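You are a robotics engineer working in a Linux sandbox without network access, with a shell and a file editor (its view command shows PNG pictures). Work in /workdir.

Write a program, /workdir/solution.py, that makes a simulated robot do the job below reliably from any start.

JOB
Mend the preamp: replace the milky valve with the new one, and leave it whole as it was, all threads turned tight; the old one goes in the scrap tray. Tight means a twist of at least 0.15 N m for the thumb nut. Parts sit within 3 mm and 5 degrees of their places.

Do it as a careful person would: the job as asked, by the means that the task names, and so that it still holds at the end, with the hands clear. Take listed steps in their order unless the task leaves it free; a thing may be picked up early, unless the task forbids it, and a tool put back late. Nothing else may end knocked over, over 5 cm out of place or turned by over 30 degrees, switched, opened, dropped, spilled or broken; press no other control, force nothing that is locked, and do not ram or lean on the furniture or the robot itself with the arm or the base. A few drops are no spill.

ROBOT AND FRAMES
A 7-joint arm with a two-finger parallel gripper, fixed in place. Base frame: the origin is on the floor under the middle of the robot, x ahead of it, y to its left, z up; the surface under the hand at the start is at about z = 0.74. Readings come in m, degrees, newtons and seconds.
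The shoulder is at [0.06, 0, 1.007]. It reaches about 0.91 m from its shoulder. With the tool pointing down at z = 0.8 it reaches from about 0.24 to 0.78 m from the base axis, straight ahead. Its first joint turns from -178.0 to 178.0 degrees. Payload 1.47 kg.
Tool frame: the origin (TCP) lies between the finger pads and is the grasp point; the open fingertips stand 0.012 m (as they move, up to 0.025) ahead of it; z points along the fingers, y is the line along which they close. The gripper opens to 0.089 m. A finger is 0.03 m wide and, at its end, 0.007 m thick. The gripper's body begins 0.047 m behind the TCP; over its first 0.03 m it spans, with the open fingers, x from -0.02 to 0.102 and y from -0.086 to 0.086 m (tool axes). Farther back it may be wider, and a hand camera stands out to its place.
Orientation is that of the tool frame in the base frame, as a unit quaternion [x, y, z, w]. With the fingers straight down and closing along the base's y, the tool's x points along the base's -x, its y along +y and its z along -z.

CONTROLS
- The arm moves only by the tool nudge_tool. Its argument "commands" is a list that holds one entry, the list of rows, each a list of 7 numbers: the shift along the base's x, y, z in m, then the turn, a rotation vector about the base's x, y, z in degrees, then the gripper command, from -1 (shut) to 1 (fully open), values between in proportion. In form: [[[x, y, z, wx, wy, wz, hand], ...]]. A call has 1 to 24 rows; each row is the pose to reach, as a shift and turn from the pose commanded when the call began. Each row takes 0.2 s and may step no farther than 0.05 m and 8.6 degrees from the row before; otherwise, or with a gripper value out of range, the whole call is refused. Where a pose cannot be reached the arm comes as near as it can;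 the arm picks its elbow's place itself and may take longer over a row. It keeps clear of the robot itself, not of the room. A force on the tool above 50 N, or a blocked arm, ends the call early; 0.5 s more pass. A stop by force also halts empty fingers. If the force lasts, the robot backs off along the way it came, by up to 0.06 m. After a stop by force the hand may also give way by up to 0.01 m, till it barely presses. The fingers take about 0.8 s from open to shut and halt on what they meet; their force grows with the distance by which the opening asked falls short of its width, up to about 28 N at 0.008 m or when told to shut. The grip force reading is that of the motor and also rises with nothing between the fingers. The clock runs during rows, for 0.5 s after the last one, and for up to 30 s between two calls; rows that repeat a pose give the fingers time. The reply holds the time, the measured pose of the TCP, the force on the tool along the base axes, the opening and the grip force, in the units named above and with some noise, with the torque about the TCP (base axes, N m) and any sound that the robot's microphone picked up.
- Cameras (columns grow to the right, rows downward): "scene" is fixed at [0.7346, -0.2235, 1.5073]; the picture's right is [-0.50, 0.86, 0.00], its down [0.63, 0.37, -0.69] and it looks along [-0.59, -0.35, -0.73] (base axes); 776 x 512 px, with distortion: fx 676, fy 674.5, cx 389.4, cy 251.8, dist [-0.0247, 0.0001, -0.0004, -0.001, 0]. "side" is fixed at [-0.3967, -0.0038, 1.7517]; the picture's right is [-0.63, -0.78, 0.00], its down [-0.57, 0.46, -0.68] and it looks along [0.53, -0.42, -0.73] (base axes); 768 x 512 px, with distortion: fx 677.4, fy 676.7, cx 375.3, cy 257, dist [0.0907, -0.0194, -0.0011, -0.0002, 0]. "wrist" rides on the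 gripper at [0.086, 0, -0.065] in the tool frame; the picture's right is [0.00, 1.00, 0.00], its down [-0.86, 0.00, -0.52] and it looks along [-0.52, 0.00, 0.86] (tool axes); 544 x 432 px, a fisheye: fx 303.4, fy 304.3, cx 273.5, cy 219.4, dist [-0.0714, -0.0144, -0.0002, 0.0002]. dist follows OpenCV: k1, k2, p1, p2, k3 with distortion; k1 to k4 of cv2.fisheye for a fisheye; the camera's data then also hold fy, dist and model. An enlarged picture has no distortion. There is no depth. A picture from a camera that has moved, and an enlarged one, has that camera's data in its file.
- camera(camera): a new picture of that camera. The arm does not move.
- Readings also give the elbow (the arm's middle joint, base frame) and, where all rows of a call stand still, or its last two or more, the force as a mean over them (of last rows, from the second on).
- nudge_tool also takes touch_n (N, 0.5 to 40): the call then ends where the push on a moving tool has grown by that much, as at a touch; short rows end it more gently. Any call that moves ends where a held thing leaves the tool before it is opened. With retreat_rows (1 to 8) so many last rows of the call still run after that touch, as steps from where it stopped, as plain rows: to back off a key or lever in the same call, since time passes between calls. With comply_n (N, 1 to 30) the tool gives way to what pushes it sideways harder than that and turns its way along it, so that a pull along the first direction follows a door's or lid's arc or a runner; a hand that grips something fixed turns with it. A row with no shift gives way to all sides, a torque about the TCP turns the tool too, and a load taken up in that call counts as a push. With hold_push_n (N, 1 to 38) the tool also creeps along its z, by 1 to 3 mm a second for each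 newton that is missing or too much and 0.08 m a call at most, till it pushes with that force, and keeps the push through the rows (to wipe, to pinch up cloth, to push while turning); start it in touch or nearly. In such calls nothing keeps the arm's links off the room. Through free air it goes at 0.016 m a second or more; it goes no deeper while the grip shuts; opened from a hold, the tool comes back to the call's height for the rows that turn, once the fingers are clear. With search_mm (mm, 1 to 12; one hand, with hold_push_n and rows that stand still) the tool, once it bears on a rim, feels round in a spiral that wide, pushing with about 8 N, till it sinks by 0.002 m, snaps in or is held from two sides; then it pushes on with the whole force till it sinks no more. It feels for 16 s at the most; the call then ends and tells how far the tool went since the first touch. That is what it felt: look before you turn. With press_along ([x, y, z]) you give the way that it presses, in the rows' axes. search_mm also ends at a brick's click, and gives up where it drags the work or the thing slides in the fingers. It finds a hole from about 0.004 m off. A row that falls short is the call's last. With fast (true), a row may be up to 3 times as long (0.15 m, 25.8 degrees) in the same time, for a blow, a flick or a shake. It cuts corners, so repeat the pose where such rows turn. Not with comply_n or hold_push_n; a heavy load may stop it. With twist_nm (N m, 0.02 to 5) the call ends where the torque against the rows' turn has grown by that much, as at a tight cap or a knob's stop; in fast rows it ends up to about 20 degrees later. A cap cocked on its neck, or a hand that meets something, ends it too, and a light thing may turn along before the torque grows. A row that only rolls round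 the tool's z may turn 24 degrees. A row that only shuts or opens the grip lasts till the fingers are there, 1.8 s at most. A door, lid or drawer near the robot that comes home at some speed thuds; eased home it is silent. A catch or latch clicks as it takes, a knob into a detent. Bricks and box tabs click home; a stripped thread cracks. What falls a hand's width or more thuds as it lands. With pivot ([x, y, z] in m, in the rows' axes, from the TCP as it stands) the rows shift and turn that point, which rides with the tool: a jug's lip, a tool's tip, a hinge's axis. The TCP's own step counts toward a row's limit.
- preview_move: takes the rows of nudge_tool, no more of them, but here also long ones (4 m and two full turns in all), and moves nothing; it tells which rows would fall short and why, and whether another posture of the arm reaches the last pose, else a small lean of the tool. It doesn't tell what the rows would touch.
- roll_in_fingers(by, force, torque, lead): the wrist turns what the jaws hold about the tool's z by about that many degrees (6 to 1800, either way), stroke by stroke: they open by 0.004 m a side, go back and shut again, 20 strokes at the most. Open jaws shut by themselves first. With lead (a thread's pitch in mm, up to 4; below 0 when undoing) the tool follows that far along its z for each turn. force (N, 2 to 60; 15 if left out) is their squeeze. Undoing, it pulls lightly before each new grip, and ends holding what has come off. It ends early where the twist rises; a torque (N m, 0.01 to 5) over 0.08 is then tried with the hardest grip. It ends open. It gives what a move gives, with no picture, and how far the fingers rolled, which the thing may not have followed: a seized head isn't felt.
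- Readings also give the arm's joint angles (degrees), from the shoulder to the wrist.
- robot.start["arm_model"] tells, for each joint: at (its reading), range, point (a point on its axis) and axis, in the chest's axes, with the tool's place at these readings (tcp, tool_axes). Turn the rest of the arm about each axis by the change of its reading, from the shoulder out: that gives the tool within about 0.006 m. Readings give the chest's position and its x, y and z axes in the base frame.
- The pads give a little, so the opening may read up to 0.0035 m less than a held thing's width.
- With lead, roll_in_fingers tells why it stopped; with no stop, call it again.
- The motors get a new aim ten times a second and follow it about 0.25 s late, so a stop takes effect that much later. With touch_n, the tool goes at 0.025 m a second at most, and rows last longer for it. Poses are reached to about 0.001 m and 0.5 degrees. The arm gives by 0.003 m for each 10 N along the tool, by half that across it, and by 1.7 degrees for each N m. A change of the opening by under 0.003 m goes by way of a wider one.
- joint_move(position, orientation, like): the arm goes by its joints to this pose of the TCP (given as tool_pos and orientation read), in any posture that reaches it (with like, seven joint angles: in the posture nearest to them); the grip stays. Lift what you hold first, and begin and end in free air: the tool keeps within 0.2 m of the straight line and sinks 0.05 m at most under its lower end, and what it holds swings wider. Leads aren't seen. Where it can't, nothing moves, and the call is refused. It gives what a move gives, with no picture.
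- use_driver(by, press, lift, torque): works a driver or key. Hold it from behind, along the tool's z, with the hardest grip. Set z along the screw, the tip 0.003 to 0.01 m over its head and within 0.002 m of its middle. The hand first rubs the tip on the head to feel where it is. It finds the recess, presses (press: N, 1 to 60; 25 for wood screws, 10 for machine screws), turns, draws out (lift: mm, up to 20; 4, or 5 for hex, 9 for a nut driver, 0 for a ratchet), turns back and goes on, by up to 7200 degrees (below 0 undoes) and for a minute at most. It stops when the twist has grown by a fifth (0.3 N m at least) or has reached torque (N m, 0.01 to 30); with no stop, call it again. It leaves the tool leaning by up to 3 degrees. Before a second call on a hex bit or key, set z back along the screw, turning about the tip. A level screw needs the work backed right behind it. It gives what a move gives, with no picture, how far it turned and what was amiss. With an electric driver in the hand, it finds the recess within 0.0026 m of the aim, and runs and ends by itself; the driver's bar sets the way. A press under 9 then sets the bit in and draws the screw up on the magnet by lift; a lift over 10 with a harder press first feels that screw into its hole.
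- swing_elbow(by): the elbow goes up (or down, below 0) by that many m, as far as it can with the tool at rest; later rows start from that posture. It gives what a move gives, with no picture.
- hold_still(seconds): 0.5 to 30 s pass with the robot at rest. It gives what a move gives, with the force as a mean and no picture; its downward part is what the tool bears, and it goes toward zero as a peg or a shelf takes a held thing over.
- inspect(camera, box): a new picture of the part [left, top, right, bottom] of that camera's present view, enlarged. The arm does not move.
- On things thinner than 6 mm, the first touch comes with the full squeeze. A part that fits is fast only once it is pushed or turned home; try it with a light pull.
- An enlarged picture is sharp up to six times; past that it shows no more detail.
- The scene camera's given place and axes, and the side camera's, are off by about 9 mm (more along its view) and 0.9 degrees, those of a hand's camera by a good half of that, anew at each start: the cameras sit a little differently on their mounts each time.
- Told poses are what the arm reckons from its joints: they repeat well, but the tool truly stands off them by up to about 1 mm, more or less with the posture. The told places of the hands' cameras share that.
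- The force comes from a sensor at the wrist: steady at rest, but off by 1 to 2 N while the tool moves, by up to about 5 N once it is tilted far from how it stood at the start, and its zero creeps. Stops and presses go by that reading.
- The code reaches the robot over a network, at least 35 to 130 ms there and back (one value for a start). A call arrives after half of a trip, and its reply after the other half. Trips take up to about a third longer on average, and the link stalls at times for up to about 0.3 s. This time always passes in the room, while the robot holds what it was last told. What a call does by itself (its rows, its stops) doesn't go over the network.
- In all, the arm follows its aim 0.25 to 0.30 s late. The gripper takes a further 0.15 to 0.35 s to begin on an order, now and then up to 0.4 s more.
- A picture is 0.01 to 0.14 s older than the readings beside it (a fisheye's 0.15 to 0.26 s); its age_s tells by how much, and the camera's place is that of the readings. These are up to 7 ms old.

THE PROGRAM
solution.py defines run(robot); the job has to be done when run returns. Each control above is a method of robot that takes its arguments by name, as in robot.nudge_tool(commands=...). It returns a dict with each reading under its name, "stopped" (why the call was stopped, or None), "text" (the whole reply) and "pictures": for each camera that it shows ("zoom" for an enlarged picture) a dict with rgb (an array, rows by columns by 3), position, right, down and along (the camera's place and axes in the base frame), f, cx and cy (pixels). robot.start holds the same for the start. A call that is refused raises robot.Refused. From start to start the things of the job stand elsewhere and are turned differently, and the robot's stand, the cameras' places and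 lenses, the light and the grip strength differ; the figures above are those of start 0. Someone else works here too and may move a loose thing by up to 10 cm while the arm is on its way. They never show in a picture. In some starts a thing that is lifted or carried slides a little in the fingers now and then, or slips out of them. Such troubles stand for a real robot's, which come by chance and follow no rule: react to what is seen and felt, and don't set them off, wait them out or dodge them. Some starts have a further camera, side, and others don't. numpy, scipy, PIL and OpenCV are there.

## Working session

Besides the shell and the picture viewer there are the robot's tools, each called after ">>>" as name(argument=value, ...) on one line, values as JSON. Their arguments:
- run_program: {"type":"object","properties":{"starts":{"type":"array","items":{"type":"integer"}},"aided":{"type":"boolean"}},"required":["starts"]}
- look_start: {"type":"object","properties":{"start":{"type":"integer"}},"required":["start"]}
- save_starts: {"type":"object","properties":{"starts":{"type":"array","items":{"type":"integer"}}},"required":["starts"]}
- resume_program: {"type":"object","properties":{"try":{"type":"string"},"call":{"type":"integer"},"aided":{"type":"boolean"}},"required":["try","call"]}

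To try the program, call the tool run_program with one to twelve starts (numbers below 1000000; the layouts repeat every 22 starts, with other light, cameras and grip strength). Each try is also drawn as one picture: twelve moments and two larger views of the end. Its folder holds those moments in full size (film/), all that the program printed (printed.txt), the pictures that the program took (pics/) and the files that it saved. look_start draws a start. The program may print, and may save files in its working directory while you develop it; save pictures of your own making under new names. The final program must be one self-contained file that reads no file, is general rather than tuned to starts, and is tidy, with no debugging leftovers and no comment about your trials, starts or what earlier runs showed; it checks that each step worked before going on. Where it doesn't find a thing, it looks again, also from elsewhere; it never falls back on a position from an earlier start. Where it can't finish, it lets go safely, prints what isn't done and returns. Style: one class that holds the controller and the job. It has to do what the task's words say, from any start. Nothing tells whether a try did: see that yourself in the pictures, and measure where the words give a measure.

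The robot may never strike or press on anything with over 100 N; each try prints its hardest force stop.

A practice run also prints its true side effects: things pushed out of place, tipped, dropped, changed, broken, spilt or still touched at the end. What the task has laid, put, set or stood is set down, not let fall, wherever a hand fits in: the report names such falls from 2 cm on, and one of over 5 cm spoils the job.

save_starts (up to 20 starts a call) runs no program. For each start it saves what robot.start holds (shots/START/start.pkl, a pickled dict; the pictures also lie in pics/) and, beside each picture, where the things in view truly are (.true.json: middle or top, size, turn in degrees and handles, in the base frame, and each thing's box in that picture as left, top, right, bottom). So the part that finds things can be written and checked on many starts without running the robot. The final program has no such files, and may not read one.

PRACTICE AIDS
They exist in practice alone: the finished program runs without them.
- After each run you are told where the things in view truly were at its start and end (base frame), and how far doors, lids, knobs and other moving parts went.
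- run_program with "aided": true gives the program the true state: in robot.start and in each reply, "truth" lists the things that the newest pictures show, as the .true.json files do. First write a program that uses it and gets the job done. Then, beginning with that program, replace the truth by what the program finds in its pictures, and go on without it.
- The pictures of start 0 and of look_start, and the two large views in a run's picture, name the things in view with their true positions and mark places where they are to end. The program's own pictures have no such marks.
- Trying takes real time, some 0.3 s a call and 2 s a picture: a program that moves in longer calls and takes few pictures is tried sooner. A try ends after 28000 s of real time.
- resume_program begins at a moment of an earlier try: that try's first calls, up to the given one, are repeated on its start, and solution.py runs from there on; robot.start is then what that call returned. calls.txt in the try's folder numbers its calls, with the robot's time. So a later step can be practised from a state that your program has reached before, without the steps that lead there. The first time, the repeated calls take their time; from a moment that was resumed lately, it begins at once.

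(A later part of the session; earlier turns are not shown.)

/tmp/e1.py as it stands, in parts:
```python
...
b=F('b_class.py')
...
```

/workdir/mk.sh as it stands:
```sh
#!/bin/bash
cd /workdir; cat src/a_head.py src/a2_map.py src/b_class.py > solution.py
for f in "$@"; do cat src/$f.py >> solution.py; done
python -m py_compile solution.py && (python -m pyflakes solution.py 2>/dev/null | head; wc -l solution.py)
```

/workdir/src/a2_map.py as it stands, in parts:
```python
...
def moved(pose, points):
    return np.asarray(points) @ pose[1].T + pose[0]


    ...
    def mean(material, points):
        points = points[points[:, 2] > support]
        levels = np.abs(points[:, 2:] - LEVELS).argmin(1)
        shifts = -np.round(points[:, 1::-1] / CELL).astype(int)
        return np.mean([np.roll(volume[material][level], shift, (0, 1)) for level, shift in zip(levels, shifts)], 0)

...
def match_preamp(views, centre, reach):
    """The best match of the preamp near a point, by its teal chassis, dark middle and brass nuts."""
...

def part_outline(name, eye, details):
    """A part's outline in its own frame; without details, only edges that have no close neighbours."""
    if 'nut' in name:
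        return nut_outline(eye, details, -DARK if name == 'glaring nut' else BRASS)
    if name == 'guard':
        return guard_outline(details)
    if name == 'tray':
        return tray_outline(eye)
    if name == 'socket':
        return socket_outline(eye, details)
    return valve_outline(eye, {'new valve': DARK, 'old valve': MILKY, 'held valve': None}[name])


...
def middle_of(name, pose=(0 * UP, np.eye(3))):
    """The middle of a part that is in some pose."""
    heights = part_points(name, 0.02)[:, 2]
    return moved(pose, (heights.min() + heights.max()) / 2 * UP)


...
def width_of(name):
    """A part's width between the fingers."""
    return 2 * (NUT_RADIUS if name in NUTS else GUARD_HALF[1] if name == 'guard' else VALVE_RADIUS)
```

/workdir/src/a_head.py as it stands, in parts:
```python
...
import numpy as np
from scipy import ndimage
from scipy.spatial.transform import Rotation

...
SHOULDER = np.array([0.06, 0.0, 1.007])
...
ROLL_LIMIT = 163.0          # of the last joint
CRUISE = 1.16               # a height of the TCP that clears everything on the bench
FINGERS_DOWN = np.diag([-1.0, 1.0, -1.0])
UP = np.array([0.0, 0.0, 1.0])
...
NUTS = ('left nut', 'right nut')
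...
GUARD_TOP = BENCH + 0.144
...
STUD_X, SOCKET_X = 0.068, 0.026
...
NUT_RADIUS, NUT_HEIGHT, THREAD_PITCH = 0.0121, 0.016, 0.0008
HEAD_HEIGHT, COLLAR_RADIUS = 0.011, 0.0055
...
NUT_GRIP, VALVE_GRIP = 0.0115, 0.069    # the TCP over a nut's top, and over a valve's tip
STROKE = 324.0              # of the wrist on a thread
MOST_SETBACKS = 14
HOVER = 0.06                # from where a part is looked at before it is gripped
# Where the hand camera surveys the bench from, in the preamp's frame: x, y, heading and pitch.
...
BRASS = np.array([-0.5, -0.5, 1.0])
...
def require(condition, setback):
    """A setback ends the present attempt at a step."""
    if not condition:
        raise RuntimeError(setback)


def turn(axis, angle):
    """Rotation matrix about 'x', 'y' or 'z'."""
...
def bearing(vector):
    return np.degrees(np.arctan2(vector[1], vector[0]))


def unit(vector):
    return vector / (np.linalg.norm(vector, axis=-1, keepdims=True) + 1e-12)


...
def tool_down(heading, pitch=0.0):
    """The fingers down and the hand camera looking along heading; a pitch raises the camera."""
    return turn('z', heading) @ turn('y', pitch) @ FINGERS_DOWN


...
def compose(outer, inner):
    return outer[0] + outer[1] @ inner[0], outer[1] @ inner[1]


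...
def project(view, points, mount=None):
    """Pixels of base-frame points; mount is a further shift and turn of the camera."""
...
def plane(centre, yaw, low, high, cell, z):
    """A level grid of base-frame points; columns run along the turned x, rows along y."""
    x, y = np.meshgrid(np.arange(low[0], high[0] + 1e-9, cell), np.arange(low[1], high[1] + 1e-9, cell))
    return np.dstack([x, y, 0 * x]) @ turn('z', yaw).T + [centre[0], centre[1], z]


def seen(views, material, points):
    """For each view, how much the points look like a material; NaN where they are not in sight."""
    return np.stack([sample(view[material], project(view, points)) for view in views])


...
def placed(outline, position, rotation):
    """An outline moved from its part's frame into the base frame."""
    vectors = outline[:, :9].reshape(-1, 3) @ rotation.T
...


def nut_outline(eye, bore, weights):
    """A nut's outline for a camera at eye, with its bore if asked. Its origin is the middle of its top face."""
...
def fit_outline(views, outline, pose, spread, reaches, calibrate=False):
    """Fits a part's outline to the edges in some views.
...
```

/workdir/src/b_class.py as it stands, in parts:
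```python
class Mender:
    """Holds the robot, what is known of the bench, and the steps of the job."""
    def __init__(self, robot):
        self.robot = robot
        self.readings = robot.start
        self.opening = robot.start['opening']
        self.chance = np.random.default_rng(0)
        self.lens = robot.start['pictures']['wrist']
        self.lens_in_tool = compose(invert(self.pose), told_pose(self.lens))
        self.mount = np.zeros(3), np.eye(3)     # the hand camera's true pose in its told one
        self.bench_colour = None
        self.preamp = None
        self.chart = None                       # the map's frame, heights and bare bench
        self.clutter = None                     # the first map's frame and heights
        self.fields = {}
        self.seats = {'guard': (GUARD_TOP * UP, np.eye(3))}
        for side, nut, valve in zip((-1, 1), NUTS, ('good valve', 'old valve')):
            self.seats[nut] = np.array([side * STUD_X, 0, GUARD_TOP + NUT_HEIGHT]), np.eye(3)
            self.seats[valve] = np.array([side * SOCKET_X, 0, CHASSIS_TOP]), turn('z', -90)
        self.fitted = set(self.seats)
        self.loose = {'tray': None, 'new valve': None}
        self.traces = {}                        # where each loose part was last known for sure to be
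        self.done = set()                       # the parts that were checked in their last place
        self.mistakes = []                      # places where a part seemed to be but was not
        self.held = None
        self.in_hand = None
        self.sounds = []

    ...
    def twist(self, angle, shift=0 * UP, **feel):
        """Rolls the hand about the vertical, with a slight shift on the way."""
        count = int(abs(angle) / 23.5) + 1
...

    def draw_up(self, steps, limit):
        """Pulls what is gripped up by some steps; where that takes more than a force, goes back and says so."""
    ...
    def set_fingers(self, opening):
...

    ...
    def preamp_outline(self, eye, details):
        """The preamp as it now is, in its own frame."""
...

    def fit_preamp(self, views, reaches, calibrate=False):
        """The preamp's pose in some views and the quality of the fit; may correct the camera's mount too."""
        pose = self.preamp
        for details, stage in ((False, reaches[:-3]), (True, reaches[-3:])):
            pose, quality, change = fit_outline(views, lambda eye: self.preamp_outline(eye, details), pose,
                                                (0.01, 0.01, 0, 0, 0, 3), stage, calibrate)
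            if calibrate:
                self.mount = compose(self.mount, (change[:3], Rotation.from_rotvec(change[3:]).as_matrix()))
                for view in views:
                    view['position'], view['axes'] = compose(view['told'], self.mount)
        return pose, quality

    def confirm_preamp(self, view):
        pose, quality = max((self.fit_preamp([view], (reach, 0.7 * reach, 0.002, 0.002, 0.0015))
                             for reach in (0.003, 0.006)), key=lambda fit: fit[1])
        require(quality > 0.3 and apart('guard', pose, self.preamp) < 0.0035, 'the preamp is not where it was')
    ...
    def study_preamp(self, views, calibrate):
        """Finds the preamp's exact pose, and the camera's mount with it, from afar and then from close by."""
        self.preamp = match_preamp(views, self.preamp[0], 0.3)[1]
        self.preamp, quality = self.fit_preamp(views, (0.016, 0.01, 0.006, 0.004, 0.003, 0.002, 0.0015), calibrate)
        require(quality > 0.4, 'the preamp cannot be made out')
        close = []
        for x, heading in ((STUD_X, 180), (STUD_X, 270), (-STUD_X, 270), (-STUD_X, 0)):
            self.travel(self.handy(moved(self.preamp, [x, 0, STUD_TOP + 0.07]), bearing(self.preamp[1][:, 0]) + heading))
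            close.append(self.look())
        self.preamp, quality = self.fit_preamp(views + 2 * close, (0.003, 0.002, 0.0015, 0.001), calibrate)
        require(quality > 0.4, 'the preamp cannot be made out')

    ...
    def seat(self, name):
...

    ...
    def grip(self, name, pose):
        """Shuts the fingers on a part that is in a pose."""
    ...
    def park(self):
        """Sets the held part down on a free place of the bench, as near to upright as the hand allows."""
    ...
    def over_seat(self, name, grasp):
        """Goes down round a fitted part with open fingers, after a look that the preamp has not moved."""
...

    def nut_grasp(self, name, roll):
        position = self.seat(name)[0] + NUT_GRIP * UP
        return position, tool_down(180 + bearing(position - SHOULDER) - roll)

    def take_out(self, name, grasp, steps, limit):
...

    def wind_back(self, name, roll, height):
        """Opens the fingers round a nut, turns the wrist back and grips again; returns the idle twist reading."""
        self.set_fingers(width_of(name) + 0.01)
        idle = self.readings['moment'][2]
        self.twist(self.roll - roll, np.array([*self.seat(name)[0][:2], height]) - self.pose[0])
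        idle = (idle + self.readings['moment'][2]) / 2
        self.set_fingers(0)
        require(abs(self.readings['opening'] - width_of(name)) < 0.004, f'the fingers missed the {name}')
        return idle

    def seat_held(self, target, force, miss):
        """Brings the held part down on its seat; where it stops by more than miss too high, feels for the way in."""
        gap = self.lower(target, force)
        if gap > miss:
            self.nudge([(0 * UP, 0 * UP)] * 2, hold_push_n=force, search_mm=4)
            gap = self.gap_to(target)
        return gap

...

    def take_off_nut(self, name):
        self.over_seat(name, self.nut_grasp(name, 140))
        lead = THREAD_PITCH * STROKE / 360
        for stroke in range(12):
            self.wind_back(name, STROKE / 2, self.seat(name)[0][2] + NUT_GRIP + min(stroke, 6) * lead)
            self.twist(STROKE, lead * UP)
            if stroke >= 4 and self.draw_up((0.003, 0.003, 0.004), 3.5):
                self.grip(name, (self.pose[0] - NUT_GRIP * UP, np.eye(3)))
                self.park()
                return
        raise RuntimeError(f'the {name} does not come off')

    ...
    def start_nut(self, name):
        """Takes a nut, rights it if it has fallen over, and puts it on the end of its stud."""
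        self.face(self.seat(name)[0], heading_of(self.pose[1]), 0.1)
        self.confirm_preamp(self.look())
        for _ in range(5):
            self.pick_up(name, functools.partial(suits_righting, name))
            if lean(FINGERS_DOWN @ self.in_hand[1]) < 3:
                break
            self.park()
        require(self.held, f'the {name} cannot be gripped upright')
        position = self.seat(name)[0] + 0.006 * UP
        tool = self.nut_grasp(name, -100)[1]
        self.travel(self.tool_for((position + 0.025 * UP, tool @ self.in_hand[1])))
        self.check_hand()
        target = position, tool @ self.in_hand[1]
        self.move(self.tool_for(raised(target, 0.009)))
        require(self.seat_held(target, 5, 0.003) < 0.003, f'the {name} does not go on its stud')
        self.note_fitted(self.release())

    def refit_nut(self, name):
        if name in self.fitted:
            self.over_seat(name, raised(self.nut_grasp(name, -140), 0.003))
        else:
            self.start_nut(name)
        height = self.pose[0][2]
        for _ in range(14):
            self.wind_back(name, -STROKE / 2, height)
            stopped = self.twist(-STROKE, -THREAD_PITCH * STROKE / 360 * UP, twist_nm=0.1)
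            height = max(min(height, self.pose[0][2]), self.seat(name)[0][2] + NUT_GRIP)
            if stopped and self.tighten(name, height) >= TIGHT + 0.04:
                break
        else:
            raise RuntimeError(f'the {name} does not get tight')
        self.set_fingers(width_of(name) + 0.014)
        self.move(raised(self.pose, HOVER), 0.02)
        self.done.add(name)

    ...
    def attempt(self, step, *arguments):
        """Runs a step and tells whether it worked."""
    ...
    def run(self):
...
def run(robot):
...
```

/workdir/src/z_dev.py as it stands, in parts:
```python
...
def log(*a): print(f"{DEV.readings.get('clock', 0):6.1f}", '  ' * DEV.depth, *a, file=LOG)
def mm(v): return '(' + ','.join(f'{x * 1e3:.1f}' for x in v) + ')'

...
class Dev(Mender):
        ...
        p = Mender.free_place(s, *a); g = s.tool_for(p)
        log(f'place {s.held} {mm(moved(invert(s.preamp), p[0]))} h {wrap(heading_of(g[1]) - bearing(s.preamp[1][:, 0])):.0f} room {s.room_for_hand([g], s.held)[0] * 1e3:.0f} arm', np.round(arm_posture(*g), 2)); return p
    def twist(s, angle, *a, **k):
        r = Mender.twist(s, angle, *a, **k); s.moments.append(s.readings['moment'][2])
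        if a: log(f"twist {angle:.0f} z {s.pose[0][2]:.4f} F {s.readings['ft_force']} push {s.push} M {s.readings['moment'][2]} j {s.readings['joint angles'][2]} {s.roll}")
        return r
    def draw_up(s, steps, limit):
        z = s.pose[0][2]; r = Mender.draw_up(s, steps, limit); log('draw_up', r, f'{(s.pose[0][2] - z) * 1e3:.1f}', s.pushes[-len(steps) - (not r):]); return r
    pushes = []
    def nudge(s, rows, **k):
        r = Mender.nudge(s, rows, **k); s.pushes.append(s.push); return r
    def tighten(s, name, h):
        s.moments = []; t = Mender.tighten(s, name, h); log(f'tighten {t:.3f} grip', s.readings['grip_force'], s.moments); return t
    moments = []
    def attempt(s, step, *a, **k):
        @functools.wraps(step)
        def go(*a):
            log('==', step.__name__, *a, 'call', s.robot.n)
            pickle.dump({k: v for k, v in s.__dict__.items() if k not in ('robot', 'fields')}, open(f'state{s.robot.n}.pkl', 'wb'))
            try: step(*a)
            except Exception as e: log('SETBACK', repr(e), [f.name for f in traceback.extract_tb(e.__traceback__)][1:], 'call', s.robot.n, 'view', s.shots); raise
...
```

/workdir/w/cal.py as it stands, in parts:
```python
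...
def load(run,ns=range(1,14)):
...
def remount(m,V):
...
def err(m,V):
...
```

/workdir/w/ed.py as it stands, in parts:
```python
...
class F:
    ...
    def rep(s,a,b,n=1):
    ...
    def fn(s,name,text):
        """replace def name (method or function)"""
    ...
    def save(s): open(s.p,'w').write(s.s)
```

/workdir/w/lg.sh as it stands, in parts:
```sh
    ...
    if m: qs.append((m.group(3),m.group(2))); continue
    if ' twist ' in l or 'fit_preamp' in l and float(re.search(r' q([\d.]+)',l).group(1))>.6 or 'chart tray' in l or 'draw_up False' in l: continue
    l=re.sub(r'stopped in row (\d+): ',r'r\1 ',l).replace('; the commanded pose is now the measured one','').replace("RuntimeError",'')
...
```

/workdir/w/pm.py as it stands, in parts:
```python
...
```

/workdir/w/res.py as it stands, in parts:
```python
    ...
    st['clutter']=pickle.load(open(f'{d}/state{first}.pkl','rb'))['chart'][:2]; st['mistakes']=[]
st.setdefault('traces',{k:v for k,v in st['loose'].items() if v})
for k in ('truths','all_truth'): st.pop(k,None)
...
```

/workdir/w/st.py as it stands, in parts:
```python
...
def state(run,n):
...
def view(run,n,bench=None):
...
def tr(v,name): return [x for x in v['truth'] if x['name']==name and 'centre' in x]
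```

View /tmp/a.png

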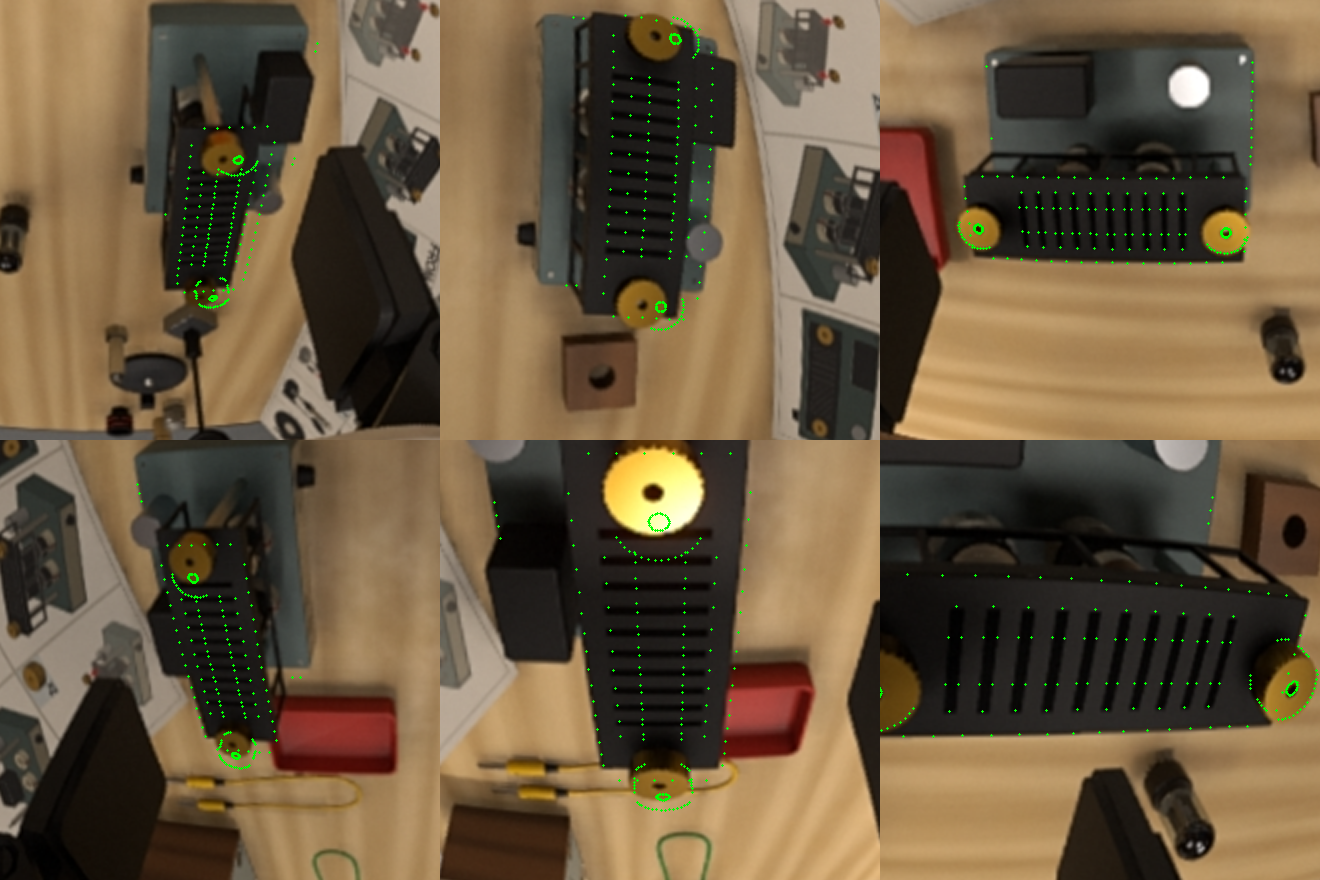

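```bash
cd /workdir && cat > /tmp/k2.py <<'EOF'
import sys; sys.path.insert(0,'/workdir/w')
from cal import *
from multiprocessing import Pool
def stage(m,A,V,outline,reaches):
    pose,q,ch=fit_outline(A,outline,m.preamp,(0.01,0.01,0,0,0,3),reaches,True)
    m.preamp=pose; m.mount=compose(m.mount,(ch[:3],Rotation.from_rotvec(ch[3:]).as_matrix())); remount(m,V); return q
def blob(m,A,V):
    from scipy.optimize import least_squares
    heads=np.array([middle_of(n,m.seats[n])+0.0025*UP for n in NUTS]); obs=[]
    for v in A:
        for h in heads:
            p=moved(m.preamp,h)
            for rad in (0.03,0.022,0.022):
                g=plane(p,0,[-rad]*2,[rad]*2,0.002,p[2]); b=seen([v],'brass',g)[0]*(np.linalg.norm(g-p,axis=2)<rad)
                if np.nansum(b)<40: break
                p=np.nansum(g*b[...,None],(0,1))/np.nansum(b)
            else:
                if np.isnan(b).mean()<0.15: obs.append((v,h,project(v,p)))
    sc=np.array([.01,.01,3,.01,.01,.01,.015,.015,.015])
    def un(s):
        c=s*sc; return compose(m.preamp,(np.array([c[0],c[1],0]),turn('z',c[2]))),c[3:]
    def res(s):
        p,mt=un(s); return np.concatenate([s]+[(project(v,moved(p,h),mt)-u)/2 for v,h,u in obs])
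    p,ch=un(least_squares(res,np.zeros(9),loss='soft_l1').x)
    m.preamp=p; m.mount=compose(m.mount,(ch[:3],Rotation.from_rotvec(ch[3:]).as_matrix())); remount(m,V)
def job(run):
    m,V=load(run); A=V[:9]; p0=m.preamp; rng=np.random.default_rng(int(run.split('start')[1])); out=[]
    for k in range(3):
        m0=(rng.normal(0,.003,3)*(k>0),Rotation.from_rotvec(rng.normal(0,.4,3)*(k>0),degrees=True).as_matrix())
        m.mount=m0; remount(m,V); pm=match_preamp(A,p0[0],0.12)[1]; row=[]
        for var in 'ABC':
            m.mount=m0; remount(m,V); m.preamp=pm
            nuts=lambda e:np.vstack([placed(nut_outline(e-m.seats[n][0],False,BRASS),*m.seats[n]) for n in NUTS])
            R=(0.016,0.01,0.006,0.004)
            if var=='B': stage(m,A,V,nuts,(0.02,0.014,0.008)); R=(0.006,0.004)
            if var=='C': blob(m,A,V); R=(0.006,0.004)
            stage(m,A,V,lambda e:m.preamp_outline(e,False),R)
            q1=stage(m,A,V,lambda e:m.preamp_outline(e,True),(0.003,0.002,0.0015))
            B=A+2*V[9:]
            stage(m,B,V,lambda e:m.preamp_outline(e,False),(0.003,))
            q=stage(m,B,V,lambda e:m.preamp_outline(e,True),(0.002,0.0015,0.001))
            row.append((np.hypot(*err(m,V)[:2]),q1,q))
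        out.append(row)
    return run,np.array(out)
runs=sorted(d.split('/')[-1] for d in glob.glob('/workdir/runs/02[0239]_start*'))
with Pool(2) as p: R=p.map(job,runs)
pickle.dump(R,open('/tmp/k2.pkl','wb'))
X=np.array([r[1] for r in R])
for i,var in enumerate('ABC'):
    bad=X[:,:,i,2]<X[:,:,:,2].max((1,2))[:,None]-0.05
    print(var,'bad',bad.sum(0),'of',len(X),[(R[a][0],*np.round(X[a,b,i],2)) for a,b in zip(*np.nonzero(bad))][:6])
print('min good q',np.sort(X[:,:,:,2].max((1,2)))[:6], 'max err', np.sort(X[:,0,2,0])[-5:])
EOF
time python /tmp/k2.py 2>&1 | sed 's/np.float64//g'
```

```text
A bad [1 5 1] of 42 [('020_start3', (6.32), (0.49), (0.52)), ('023_start46', (7.1), (0.44), (0.52)), ('023_start48', (0.7), (0.48), (0.52)), ('023_start51', (8.8), (0.47), (0.41)), ('029_start57', (5.89), (0.5), (0.51)), ('029_start57', (14.09), (0.42), (0.43))]
B bad [0 1 0] of 42 [('029_start57', (6.48), (0.44), (0.49))]
C bad [0 0 0] of 42 []
min good q [0.6012 0.6168 0.6179 0.6503 0.6609 0.6637] max err [1.1045 1.1045 1.253  1.3342 1.6125]
real	2m32.182s
user	4m9.658s
sys	0m0.924s
```

```bash
cd /workdir && python - <<'EOF'
import sys; sys.path.insert(0,'/workdir/w')
from st import *
for n in (13,14,15,16,17):
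    v=view('029_start56',n); print(n,v['readings']['clock'],[(t['centre'],t['yaw']) for t in tr(v,'valve guard')+tr(v,'thumb nut')], v['readings']['joint angles'])
EOF
sed -n 27,36p runs/029_start56/log.txt | cut -c1-150; sed -n 72,89p runs/029_start56/calls.txt | tr '\n' ';'; grep ' twist 324' runs/029_start56/log.txt | sed -n 8,16p | cut -c1-120; for r in runs/02[029]_*; do echo -n "$(basename $r | cut -c10-):"; grep ' twist -\?324' $r/log.txt | sed -e 's/.*F \[//; s/\].*//' | awk -F, '{f=sqrt($1*$1+$2*$2); if(f>m)m=f} END{printf "%.0f ", m}'; done
```

```text
13 46.9 [([0.245, -0.506, 0.859], -180.0), ([0.313, -0.506, 0.892], -180.0), ([0.177, -0.506, 0.892], -180.0)] [-67.2, 18.9, 4.4, 93.0, -1.3, 68.2, -62.5]
14 58.3 [([0.245, -0.506, 0.859], -180.0), ([0.313, -0.506, 0.892], -180.0), ([0.177, -0.506, 0.892], -180.0)] [-45.9, 19.6, -20.9, 92.3, 7.5, 69.4, 134.9]
15 142.9 [([0.249, -0.502, 0.859], 179.0), ([0.427, -0.402, 0.783], -140.0), ([0.181, -0.501, 0.892], 179.0)] [-64.1, 28.1, 17.7, 109.6, -12.0, 44.1, -115.0]
16 163.0 [([0.249, -0.502, 0.859], 179.0), ([0.425, -0.405, 0.748], -141.0), ([0.181, -0.501, 0.892], 179.0)] [-59.1, 9.9, -19.3, 104.6, 3.8, 65.9, 137.2]
17 175.9 [([0.249, -0.502, 0.859], 179.0), ([0.425, -0.405, 0.748], -141.0), ([0.181, -0.501, 0.892], 179.0)] [-55.0, 20.9, 12.5, 68.4, -4.4, 91.4, -43.7]
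 138.4  draw_up True 9.9 [-1.48, -0.57, -0.46]
 139.2  place left nut (-180.0,-100.0,756.0) h 75 room 40 arm [   0.47    0.34   39.07 -122.65]
 142.9  fit left nut v15 q0.96 moved (1.0,2.5,-0.3)
 142.9  in hand left nut change (2.7,0.3,0.3) at (-181.4,-103.1,782.4) lean 0.2 err (0.4,-1.3,-0.6) tilt 1 yaw 110
 145.3  ! 81 {'touch_n': 3} z 0.7674 F [0.0, 0.1, 0.1] stopped in row 8: the force on the tool changed by as much as was asked; the commanded pose now
 147.4  lower gap -0.3 push 0.1
 147.4  let go at [ 0.425  -0.4088  0.7674] F [0.0, 0.1, 0.1] grip 28.1 0.0237
 151.7  == take_off_nut right nut call 84
 163.0  fit_preamp v16 q0.40 stray 6.4
 163.0  fit_preamp v16 q0.88 stray 6.6
72 135.6 s nudge_tool;73 137.0 s nudge_tool;74 138.4 s nudge_tool;75 139.2 s nudge_tool;76 140.7 s nudge_tool;77 142.9 s nudge_tool;78 142.9 s inspect;79 143.9 s nudge_tool;80 145.3 s nudge_tool;81 147.4 s nudge_tool;82 149.1 s nudge_tool;83 150.2 s nudge_tool;84 151.7 s nudge_tool;85 153.7 s nudge_tool;86 158.4 s nudge_tool;87 163.0 s nudge_tool;88 163.0 s camera;89 164.9 s nudge_tool; 234.2  twist 324 z 0.9126 F [-2.6, -2.1, -0.1] push -0.1 M -0.02 j 6.6 -158.2
 243.7  twist 324 z 0.9129 F [-2.1, -1.5, 0.0] push 0.0 M -0.02 j 9.0 -161.7
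 253.3  twist 324 z 0.9136 F [-2.4, -2.1, -0.1] push -0.1 M -0.02 j 7.0 -162.3
 262.9  twist 324 z 0.9140 F [-2.8, -1.4, -0.1] push -0.1 M -0.01 j 10.5 -161.2
 272.3  twist 324 z 0.9149 F [-2.6, -2.0, -0.1] push -0.1 M -0.02 j 8.5 -163.0
 284.5  twist 324 z 0.9162 F [-0.6, 0.5, 2.6] push 2.6 M -0.02 j 6.5 -162.6
 296.5  twist 324 z 0.9170 F [-1.4, -0.1, 0.1] push 0.1 M 0.0 j 10.1 -161.3
 555.6  twist 324 z 0.9139 F [-0.3, -0.3, 0.0] push 0.0 M 0.0 j 3.0 -148.5
 565.4  twist 324 z 0.9127 F [0.0, -0.6, 0.0] push 0.0 M 0.0 j 3.2 -148.7
11:4 12:4 13:4 17:3 2:4 3:3 5:3 6:4 7:4 8:5 14:4 15:4 16:3 19:3 20:4 22:4 23:3 26:3 31:4 32:4 40:5 43:3 56:9 57:12 58:3 59:5 60:4 61:4 62:4 63:4 
```

```bash
cd /workdir && python - <<'EOF'
import re,glob,numpy as np,sys
sys.path.insert(0,'/workdir/w')
from st import *
rows=[]
for d in sorted(glob.glob('runs/02[029]_*')):
    L=open(d+'/log.txt').read()
    for blk in re.split(r'\n(?=.*== )',L):
        h=blk.split('\n')[0]
        if 'take_off_nut' not in h: continue
        T=re.findall(r'twist (-?\d+) z [\d.]+ F \[(.*?)\].* j (-?[\d.]+) (-?[\d.]+)',blk)
        if len(T)<8: continue
        F=np.array([[float(x) for x in t[1].split(',')] for t in T]); j=np.array([float(t[2]) for t in T]); r=np.array([float(t[3]) for t in T])
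        m=state(d[5:],int(h.split()[-1])); p=m.seat(' '.join(h.split()[3:5]))[0]
        ch=re.search(r'in hand \w+ nut change \((.*?),',blk)
        rows.append((np.hypot(*F[3:10:2,:2].T).mean(),d[14:],h.split()[3][0],np.hypot(*(p-SHOULDER)[:2]),bearing(p-SHOULDER),j[4],j[5],r[4],r[5],len(T)//2,ch and ch.group(1)))
rows.sort()
for r in rows[:6]+rows[28:32]+rows[-14:]: print('%.1f %s %s r%.2f az%.0f j3 %.0f %.0f j7 %.0f %.0f n%d x%s'%r)
EOF
```

```text
0.3 31 r r0.63 az33 j3 -25 31 j7 143 -162 n7 x0.9
0.4 22 l r0.55 az-68 j3 -18 24 j7 152 -162 n7 x-0.3
0.4 31 l r0.61 az45 j3 -42 13 j7 143 -162 n7 x-0.1
0.5 19 l r0.58 az-33 j3 -38 11 j7 147 -162 n7 x-0.1
0.6 60 l r0.52 az18 j3 3 40 j7 153 -162 n7 x-1.2
0.6 3 r r0.57 az-36 j3 -20 25 j7 149 -162 n7 x-0.4
1.3 43 r r0.57 az-42 j3 -19 26 j7 150 -163 n7 x-0.5
1.3 62 r r0.62 az-51 j3 12 67 j7 141 -163 n7 x0.6
1.5 6 l r0.65 az-25 j3 -18 37 j7 143 -162 n7 x0.2
1.5 63 l r0.58 az-33 j3 -25 23 j7 148 -162 n7 x-1.3
2.0 32 l r0.61 az-24 j3 -40 15 j7 143 -162 n7 x0.4
2.3 6 r r0.62 az-37 j3 -7 49 j7 142 -162 n7 x0.4
2.3 2 r r0.57 az-37 j3 -127 -87 j7 143 -162 n7 x-2.2
2.3 40 l r0.62 az-38 j3 -32 23 j7 143 -162 n7 x-0.2
2.4 5 l r0.61 az-66 j3 -43 12 j7 143 -162 n7 x-1.0
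2.4 32 r r0.57 az-37 j3 -24 23 j7 149 -161 n7 x-0.5
2.5 5 r r0.57 az-78 j3 -30 16 j7 149 -162 n7 x0.2
2.5 2 l r0.60 az-24 j3 -122 -87 j7 149 -162 n7 x-0.7
2.6 20 l r0.55 az-68 j3 -36 5 j7 151 -162 n7 x-0.7
2.7 20 r r0.51 az-83 j3 -7 19 j7 157 -163 n7 x-0.6
3.0 56 r r0.52 az-76 j3 -20 7 j7 157 -162 n7 x1.4
3.3 40 r r0.62 az-51 j3 -11 44 j7 143 -162 n7 x-1.7
5.4 57 l r0.60 az-70 j3 -30 24 j7 145 -162 n10 x0.0
5.6 56 l r0.57 az-63 j3 -23 22 j7 149 -162 n7 x2.7
```

```bash
cd /workdir && cat > /tmp/e3.py <<'EOF'
import sys; sys.path.insert(0,'/workdir/w')
from ed import F
a=F('a_head.py')
a.rep("from scipy import ndimage\n","from scipy import ndimage, optimize\n")
a.rep('''CRUISE = 1.16''','''GIVE = 0.0002               # of the hand to the side, for each N
CRUISE = 1.16''')
a.save()
m=F('a2_map.py')
m.rep('''def part_outline(name, eye, details):''','''def brass_middle(view, point):
    """The pixel in the middle of the brass that shows near a point; None unless all of that is in sight."""
    for reach in (0.03, 0.022, 0.022):
        points = plane(point, 0, [-reach] * 2, [reach] * 2, 0.002, point[2])
        brass = seen([view], 'brass', points)[0] * (np.linalg.norm(points - point, axis=2) < reach)
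        if np.nansum(brass) < 40:
            return None
        point = np.nansum(points * brass[..., None], (0, 1)) / np.nansum(brass)
    return project(view, point) if np.isnan(brass).mean() < 0.15 else None


def fit_nuts(views, preamp):
    """The preamp's pose and the change of the camera's mount that put both nuts where the views show them."""
    def unpack(state):
        return compose(preamp, (0.01 * state[:3] * [1, 1, 0], turn('z', 3 * state[2]))), 0.012 * state[3:]

    def misses(state):
        pose, mount = unpack(state)
        return np.concatenate([state] + [(project(view, moved(pose, head), mount) - pixel) / 2
                                         for view, head, pixel in sightings if pixel is not None])

    heads = [[side * STUD_X, 0, GUARD_TOP + NUT_HEIGHT - HEAD_HEIGHT / 2] for side in (-1, 1)]
    sightings = [(view, head, brass_middle(view, moved(preamp, head))) for view in views for head in heads]
    return unpack(optimize.least_squares(misses, np.zeros(9), loss='soft_l1').x)


def part_outline(name, eye, details):''')
m.save()
b=F('b_class.py')
b.rep('''            if calibrate:
                self.mount = compose(self.mount, (change[:3], Rotation.from_rotvec(change[3:]).as_matrix()))
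                for view in views:
                    view['position'], view['axes'] = compose(view['told'], self.mount)
        return pose, quality
''','''            if calibrate:
                self.correct_mount(change, views)
        return pose, quality

    def correct_mount(self, change, views):
        self.mount = compose(self.mount, (change[:3], Rotation.from_rotvec(change[3:]).as_matrix()))
        for view in views:
            view['position'], view['axes'] = compose(view['told'], self.mount)
''')
b.rep('''        self.preamp, quality = self.fit_preamp(views, (0.016, 0.01, 0.006, 0.004, 0.003, 0.002, 0.0015), calibrate)
''','''        self.felt = dict.fromkeys(NUTS, 0 * UP)
        reaches = 0.016, 0.01, 0.006, 0.004, 0.003, 0.002, 0.0015
        if calibrate:
            self.preamp, change = fit_nuts(views, self.preamp)
            self.correct_mount(change, views)
        self.preamp, quality = self.fit_preamp(views, reaches[2 * calibrate:], calibrate)
''')
b.rep('''        self.fitted = set(self.seats)
''','''        self.felt = {}                          # how far each stud is felt to be from where it is seen
        self.fitted = set(self.seats)
''')
b.fn('nut_grasp','''    def nut_grasp(self, name, roll):
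        position = self.seat(name)[0] + self.felt[name] + NUT_GRIP * UP
        return position, tool_down(180 + bearing(position - SHOULDER) - roll)
''')
b.fn('wind_back','''    def wind_back(self, name, roll, height):
        """Opens the fingers round a nut, turns the wrist back and grips again; returns the idle twist reading.

        The sideways push in the new grip tells where the stud really is.
        """
        self.set_fingers(width_of(name) + 0.01)
        idle = self.readings['moment'][2]
        self.twist(self.roll - roll, np.array([*self.nut_grasp(name, roll)[0][:2], height]) - self.pose[0])
        idle, free = (idle + self.readings['moment'][2]) / 2, self.readings['ft_force']
        self.set_fingers(0)
        require(abs(self.readings['opening'] - width_of(name)) < 0.004, f'the fingers missed the {name}')
        across = unit(self.pose[1][:, 1] * [1, 1, 0])
        self.felt[name] = self.felt[name] + GIVE * (np.subtract(self.readings['ft_force'], free) @ across) * across
        return idle
''')
b.rep('''        lead = THREAD_PITCH * STROKE / 360
        for stroke''','''        for roll in (STROKE / 2, STROKE / 2 - 90, STROKE / 2 - 90):
            self.wind_back(name, roll, self.seat(name)[0][2] + NUT_GRIP)
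        lead = THREAD_PITCH * STROKE / 360
        for stroke''')
b.save()
z=F('z_dev.py')
z.rep("    pushes = []\n","""    pushes = []
    def wind_back(s, name, roll, h):
        f = s.felt[name]; r = Mender.wind_back(s, name, roll, h)
        log(f"wind {roll:.0f} F", s.readings['ft_force'], 'off', mm((s.pose[0] - s.seat(name)[0] - f)[:2]), 'felt', mm(s.felt[name][:2]), 'open', s.readings['opening']); return r
""")
z.save()
EOF
python /tmp/e3.py; sed -i "s/^st.setdefault('traces'/st.setdefault('felt',{n:__import__('numpy').zeros(3) for n in ('left nut','right nut')})\nst.setdefault('traces'/" w/res.py
cat > src/x_nut.py <<'EOF'

def _run(s):
    for n in NUTS: s.attempt(s.take_off_nut, n)
    s.attempt(s.stand_clear)
Dev.run = _run
EOF
./mk.sh z_dev x_nut; python w/res.py 029_start56 32; sed -i "s/if ' twist ' in l/if ' twist ' in l or ' wind ' in l/" w/lg.sh
```

```text
1864 solution.py
```

>>> resume_program(try="029_start56", call=32, aided=true)

```text
start 56: the program ran to its end; ended at 277 s after 123 calls; force stops 0; side effects: none; picture: runs/030_start56/film.png
truly, at the start (base frame, m): valve guard middle [0.245, -0.506, 0.859], turned -180.0 degrees; thumb nut middle [0.313, -0.506, 0.892], turned -180.0 degrees; thumb nut middle [0.177, -0.506, 0.892], turned -180.0 degrees; valve middle [0.271, -0.506, 0.828], turned -180.0 degrees; new valve middle [0.225, -0.341, 0.782], turned 19.0 degrees; milky valve middle [0.219, -0.506, 0.828], turned -180.0 degrees; scrap tray top [0.435, -0.549, 0.744], turned -175.0 degrees; scrap tray middle [0.435, -0.549, 0.754], turned -175.0 degrees; preamp gain knob middle [0.181, -0.463, 0.764], turned to -140.0 degrees (shut -140.0, open 140.0); yellow synth lead middle [0.551, -0.515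, 0.743]; valve preamp middle [0.245, -0.53, 0.817], turned -180.0 degrees
truly, at the end (base frame, m): valve guard middle [0.245, -0.506, 0.859], turned 180.0 degrees; thumb nut middle [0.425, -0.405, 0.748], turned -104.0 degrees; thumb nut middle [-0.034, -0.366, 0.748], turned -159.0 degrees; valve middle [0.271, -0.506, 0.828], turned 180.0 degrees; new valve middle [0.225, -0.341, 0.782], turned 19.0 degrees; milky valve middle [0.219, -0.506, 0.828], turned 180.0 degrees; scrap tray top [0.435, -0.549, 0.744], turned -175.0 degrees; pop shield middle [-0.08, -0.535, 0.869], turned -130.0 degrees; stand stem middle [-0.11, -0.445, 0.78], turned 180.0 degrees; valve holder middle [0.029, -0.465, 0.751], turned 150.0 degrees; shield holder middle [-0.08, -0.535, 0.752], turned -130.0 degrees
truly, parts that move: preamp gain knob turns from -140 (shut) to 140 (open) degrees: -140 at the start, -140 to -140 on the way, -140 at the end; red power switch turns from -14 (shut) to 14 (open) degrees: -14 at the start, -14 to -14 on the way, -14 at the end; desktop synth cutoff knob turns from -140 (shut) to 140 (open) degrees: 75 at the start, 75 to 75 on the way, 75 at the end
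clock 276.6 real 348 looks 17
```

```bash
cd /workdir && grep -E 'wind|twist 324|in hand|fit_pre' runs/030_start56/log.txt | cut -c1-110
```

```text
  56.6  fit_preamp v14 q0.89 stray 0.7
  56.6  fit_preamp v14 q0.89 stray 0.7
  64.3  wind 162 F [-1.6, -2.1, 0.2] off (-0.1,-0.8) felt (-0.4,-0.3) open 0.0248
  68.1  wind 72 F [-1.4, 1.0, 0.0] off (-0.8,0.1) felt (-0.6,-0.1) open 0.0241
  71.3  wind 72 F [-1.8, 2.5, 0.6] off (-0.1,0.3) felt (-1.0,0.4) open 0.0244
  75.1  wind 162 F [-0.7, -0.8, -0.1] off (-0.4,0.3) felt (-1.2,0.2) open 0.0248
  78.5  twist 324 z 0.9117 F [1.1, 1.4, -0.3] push -0.3 M 0.03 j 23.0 -153.0
  84.5  wind 162 F [-0.2, -0.7, -0.2] off (0.3,-0.4) felt (-1.3,0.1) open 0.0241
  87.9  twist 324 z 0.9124 F [-0.1, 0.2, 0.0] push 0.0 M 0.02 j 25.5 -161.6
  93.7  wind 162 F [-0.6, -0.3, 0.0] off (0.1,0.3) felt (-1.4,-0.0) open 0.0241
  97.1  twist 324 z 0.9138 F [1.9, 1.4, 0.1] push 0.1 M -0.01 j 25.7 -162.0
 103.5  wind 162 F [0.7, 1.5, 0.5] off (0.4,0.1) felt (-1.1,0.3) open 0.0241
 106.9  twist 324 z 0.9146 F [0.0, 0.0, -0.1] push -0.1 M -0.02 j 23.4 -162.6
 113.6  wind 162 F [0.5, 1.0, 0.2] off (-0.1,0.2) felt (-1.0,0.4) open 0.0241
 117.0  twist 324 z 0.9150 F [1.6, 1.9, 0.0] push 0.0 M 0.01 j 23.4 -161.9
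 125.2  wind 162 F [0.3, 0.1, 0.2] off (0.2,-0.3) felt (-1.0,0.5) open 0.0241
 128.6  twist 324 z 0.9156 F [0.0, 0.1, 0.3] push 0.3 M -0.02 j 23.8 -162.0
 137.0  wind 162 F [-0.7, -1.0, -0.2] off (-0.1,-0.1) felt (-1.1,0.3) open 0.0237
 140.4  twist 324 z 0.9162 F [-1.1, -0.6, -0.1] push -0.1 M 0.0 j 24.9 -161.6
 149.3  in hand left nut change (-0.8,0.5,-0.1) at (-179.3,-99.5,782.6) lean 0.3 err (0.3,-0.9,-0.4) tilt 0 ya
 170.3  fit_preamp v16 q0.88 stray 0.4
 170.3  fit_preamp v16 q0.88 stray 0.4
 177.8  wind 162 F [-1.1, -0.1, 0.2] off (-0.8,-0.2) felt (-0.1,-0.1) open 0.0248
 181.8  wind 72 F [-0.9, 2.3, 0.4] off (-0.2,0.4) felt (-0.4,0.3) open 0.0244
 185.2  wind 72 F [0.0, 0.1, -0.1] off (-0.3,-0.0) felt (-0.4,0.4) open 0.0244
 189.2  wind 162 F [-0.6, -0.1, 0.1] off (-0.9,-0.1) felt (-0.5,0.3) open 0.0248
 192.6  twist 324 z 0.9113 F [-1.1, -0.3, 0.1] push 0.1 M 0.02 j 16.0 -157.9
 198.6  wind 162 F [-2.0, -1.7, 0.0] off (-0.2,-0.6) felt (-0.9,0.1) open 0.0248
 202.0  twist 324 z 0.9132 F [-2.5, -2.1, 0.4] push 0.4 M -0.01 j 19.1 -161.3
 208.0  wind 162 F [-0.3, -0.2, -0.1] off (-0.1,0.2) felt (-0.9,0.0) open 0.0248
 211.4  twist 324 z 0.9136 F [-0.2, -0.1, 0.1] push 0.1 M -0.02 j 18.1 -162.5
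 217.8  wind 162 F [-0.2, 0.1, 0.2] off (0.1,-0.2) felt (-0.9,0.0) open 0.0248
 221.2  twist 324 z 0.9143 F [0.0, 0.1, 0.2] push 0.2 M -0.02 j 18.1 -161.9
 227.2  wind 162 F [0.9, 1.1, 0.3] off (0.1,-0.1) felt (-0.6,0.2) open 0.0248
 230.6  twist 324 z 0.9152 F [-0.4, 0.0, 0.2] push 0.2 M 0.01 j 17.7 -162.2
 239.0  wind 162 F [-0.2, -0.2, 0.1] off (-0.3,-0.2) felt (-0.7,0.2) open 0.0248
 242.4  twist 324 z 0.9152 F [-2.3, -2.6, 0.1] push 0.1 M -0.02 j 17.2 -161.8
 251.0  wind 162 F [-0.7, -0.4, 0.0] off (-0.3,-0.2) felt (-0.8,0.1) open 0.0248
 254.4  twist 324 z 0.9161 F [-0.1, 0.2, 0.1] push 0.1 M 0.0 j 16.9 -162.1
 264.4  in hand right nut change (0.3,0.3,-0.2) at (280.0,-139.4,782.9) lean 0.2 err (0.0,-0.3,-0.1) tilt 0 ya
```

```bash
cd /workdir && cat > /tmp/e4.py <<'EOF'
import sys; sys.path.insert(0,'/workdir/w')
from ed import F
a=F('a_head.py')
a.rep('''STROKE = 324.0              # of the wrist on a thread
''','''STROKE = 324.0              # of the wrist on a thread
LEAD = THREAD_PITCH * STROKE / 360
''')
a.save()
b=F('b_class.py')
b.rep('''    def seat_held(self''','''    def turn_nut(self, name, way, height, centring, **feel):
        """One stroke on a nut, off (1) or on (-1); if asked, after a crosswise grip that centres the hand."""
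        for roll in [STROKE / 2 - 90] * centring + [STROKE / 2]:
            self.wind_back(name, way * roll, height)
        return self.twist(way * STROKE, way * LEAD * UP, **feel)

    def seat_held(self''')
b.fn('take_off_nut','''    def take_off_nut(self, name):
        self.over_seat(name, self.nut_grasp(name, 80))
        for stroke in range(12):
            self.turn_nut(name, 1, self.seat(name)[0][2] + NUT_GRIP + min(stroke, 6) * LEAD, stroke < 2)
            if stroke >= 4 and self.draw_up((0.003, 0.003, 0.004), 3.5):
                self.grip(name, (self.pose[0] - NUT_GRIP * UP, np.eye(3)))
                self.park()
                return
        raise RuntimeError(f'the {name} does not come off')
''')
b.rep('''        for _ in range(14):
            self.wind_back(name, -STROKE / 2, height)
            stopped = self.twist(-STROKE, -THREAD_PITCH * STROKE / 360 * UP, twist_nm=0.1)
''','''        for stroke in range(14):
            stopped = self.turn_nut(name, -1, height, stroke in (1, 2), twist_nm=0.1)
''')
b.rep("position = self.seat(name)[0] + 0.006 * UP","position = self.seat(name)[0] + self.felt[name] + 0.006 * UP")
b.save()
EOF
python /tmp/e4.py; ./mk.sh z_dev y_drop
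```

```text
1902 solution.py
```

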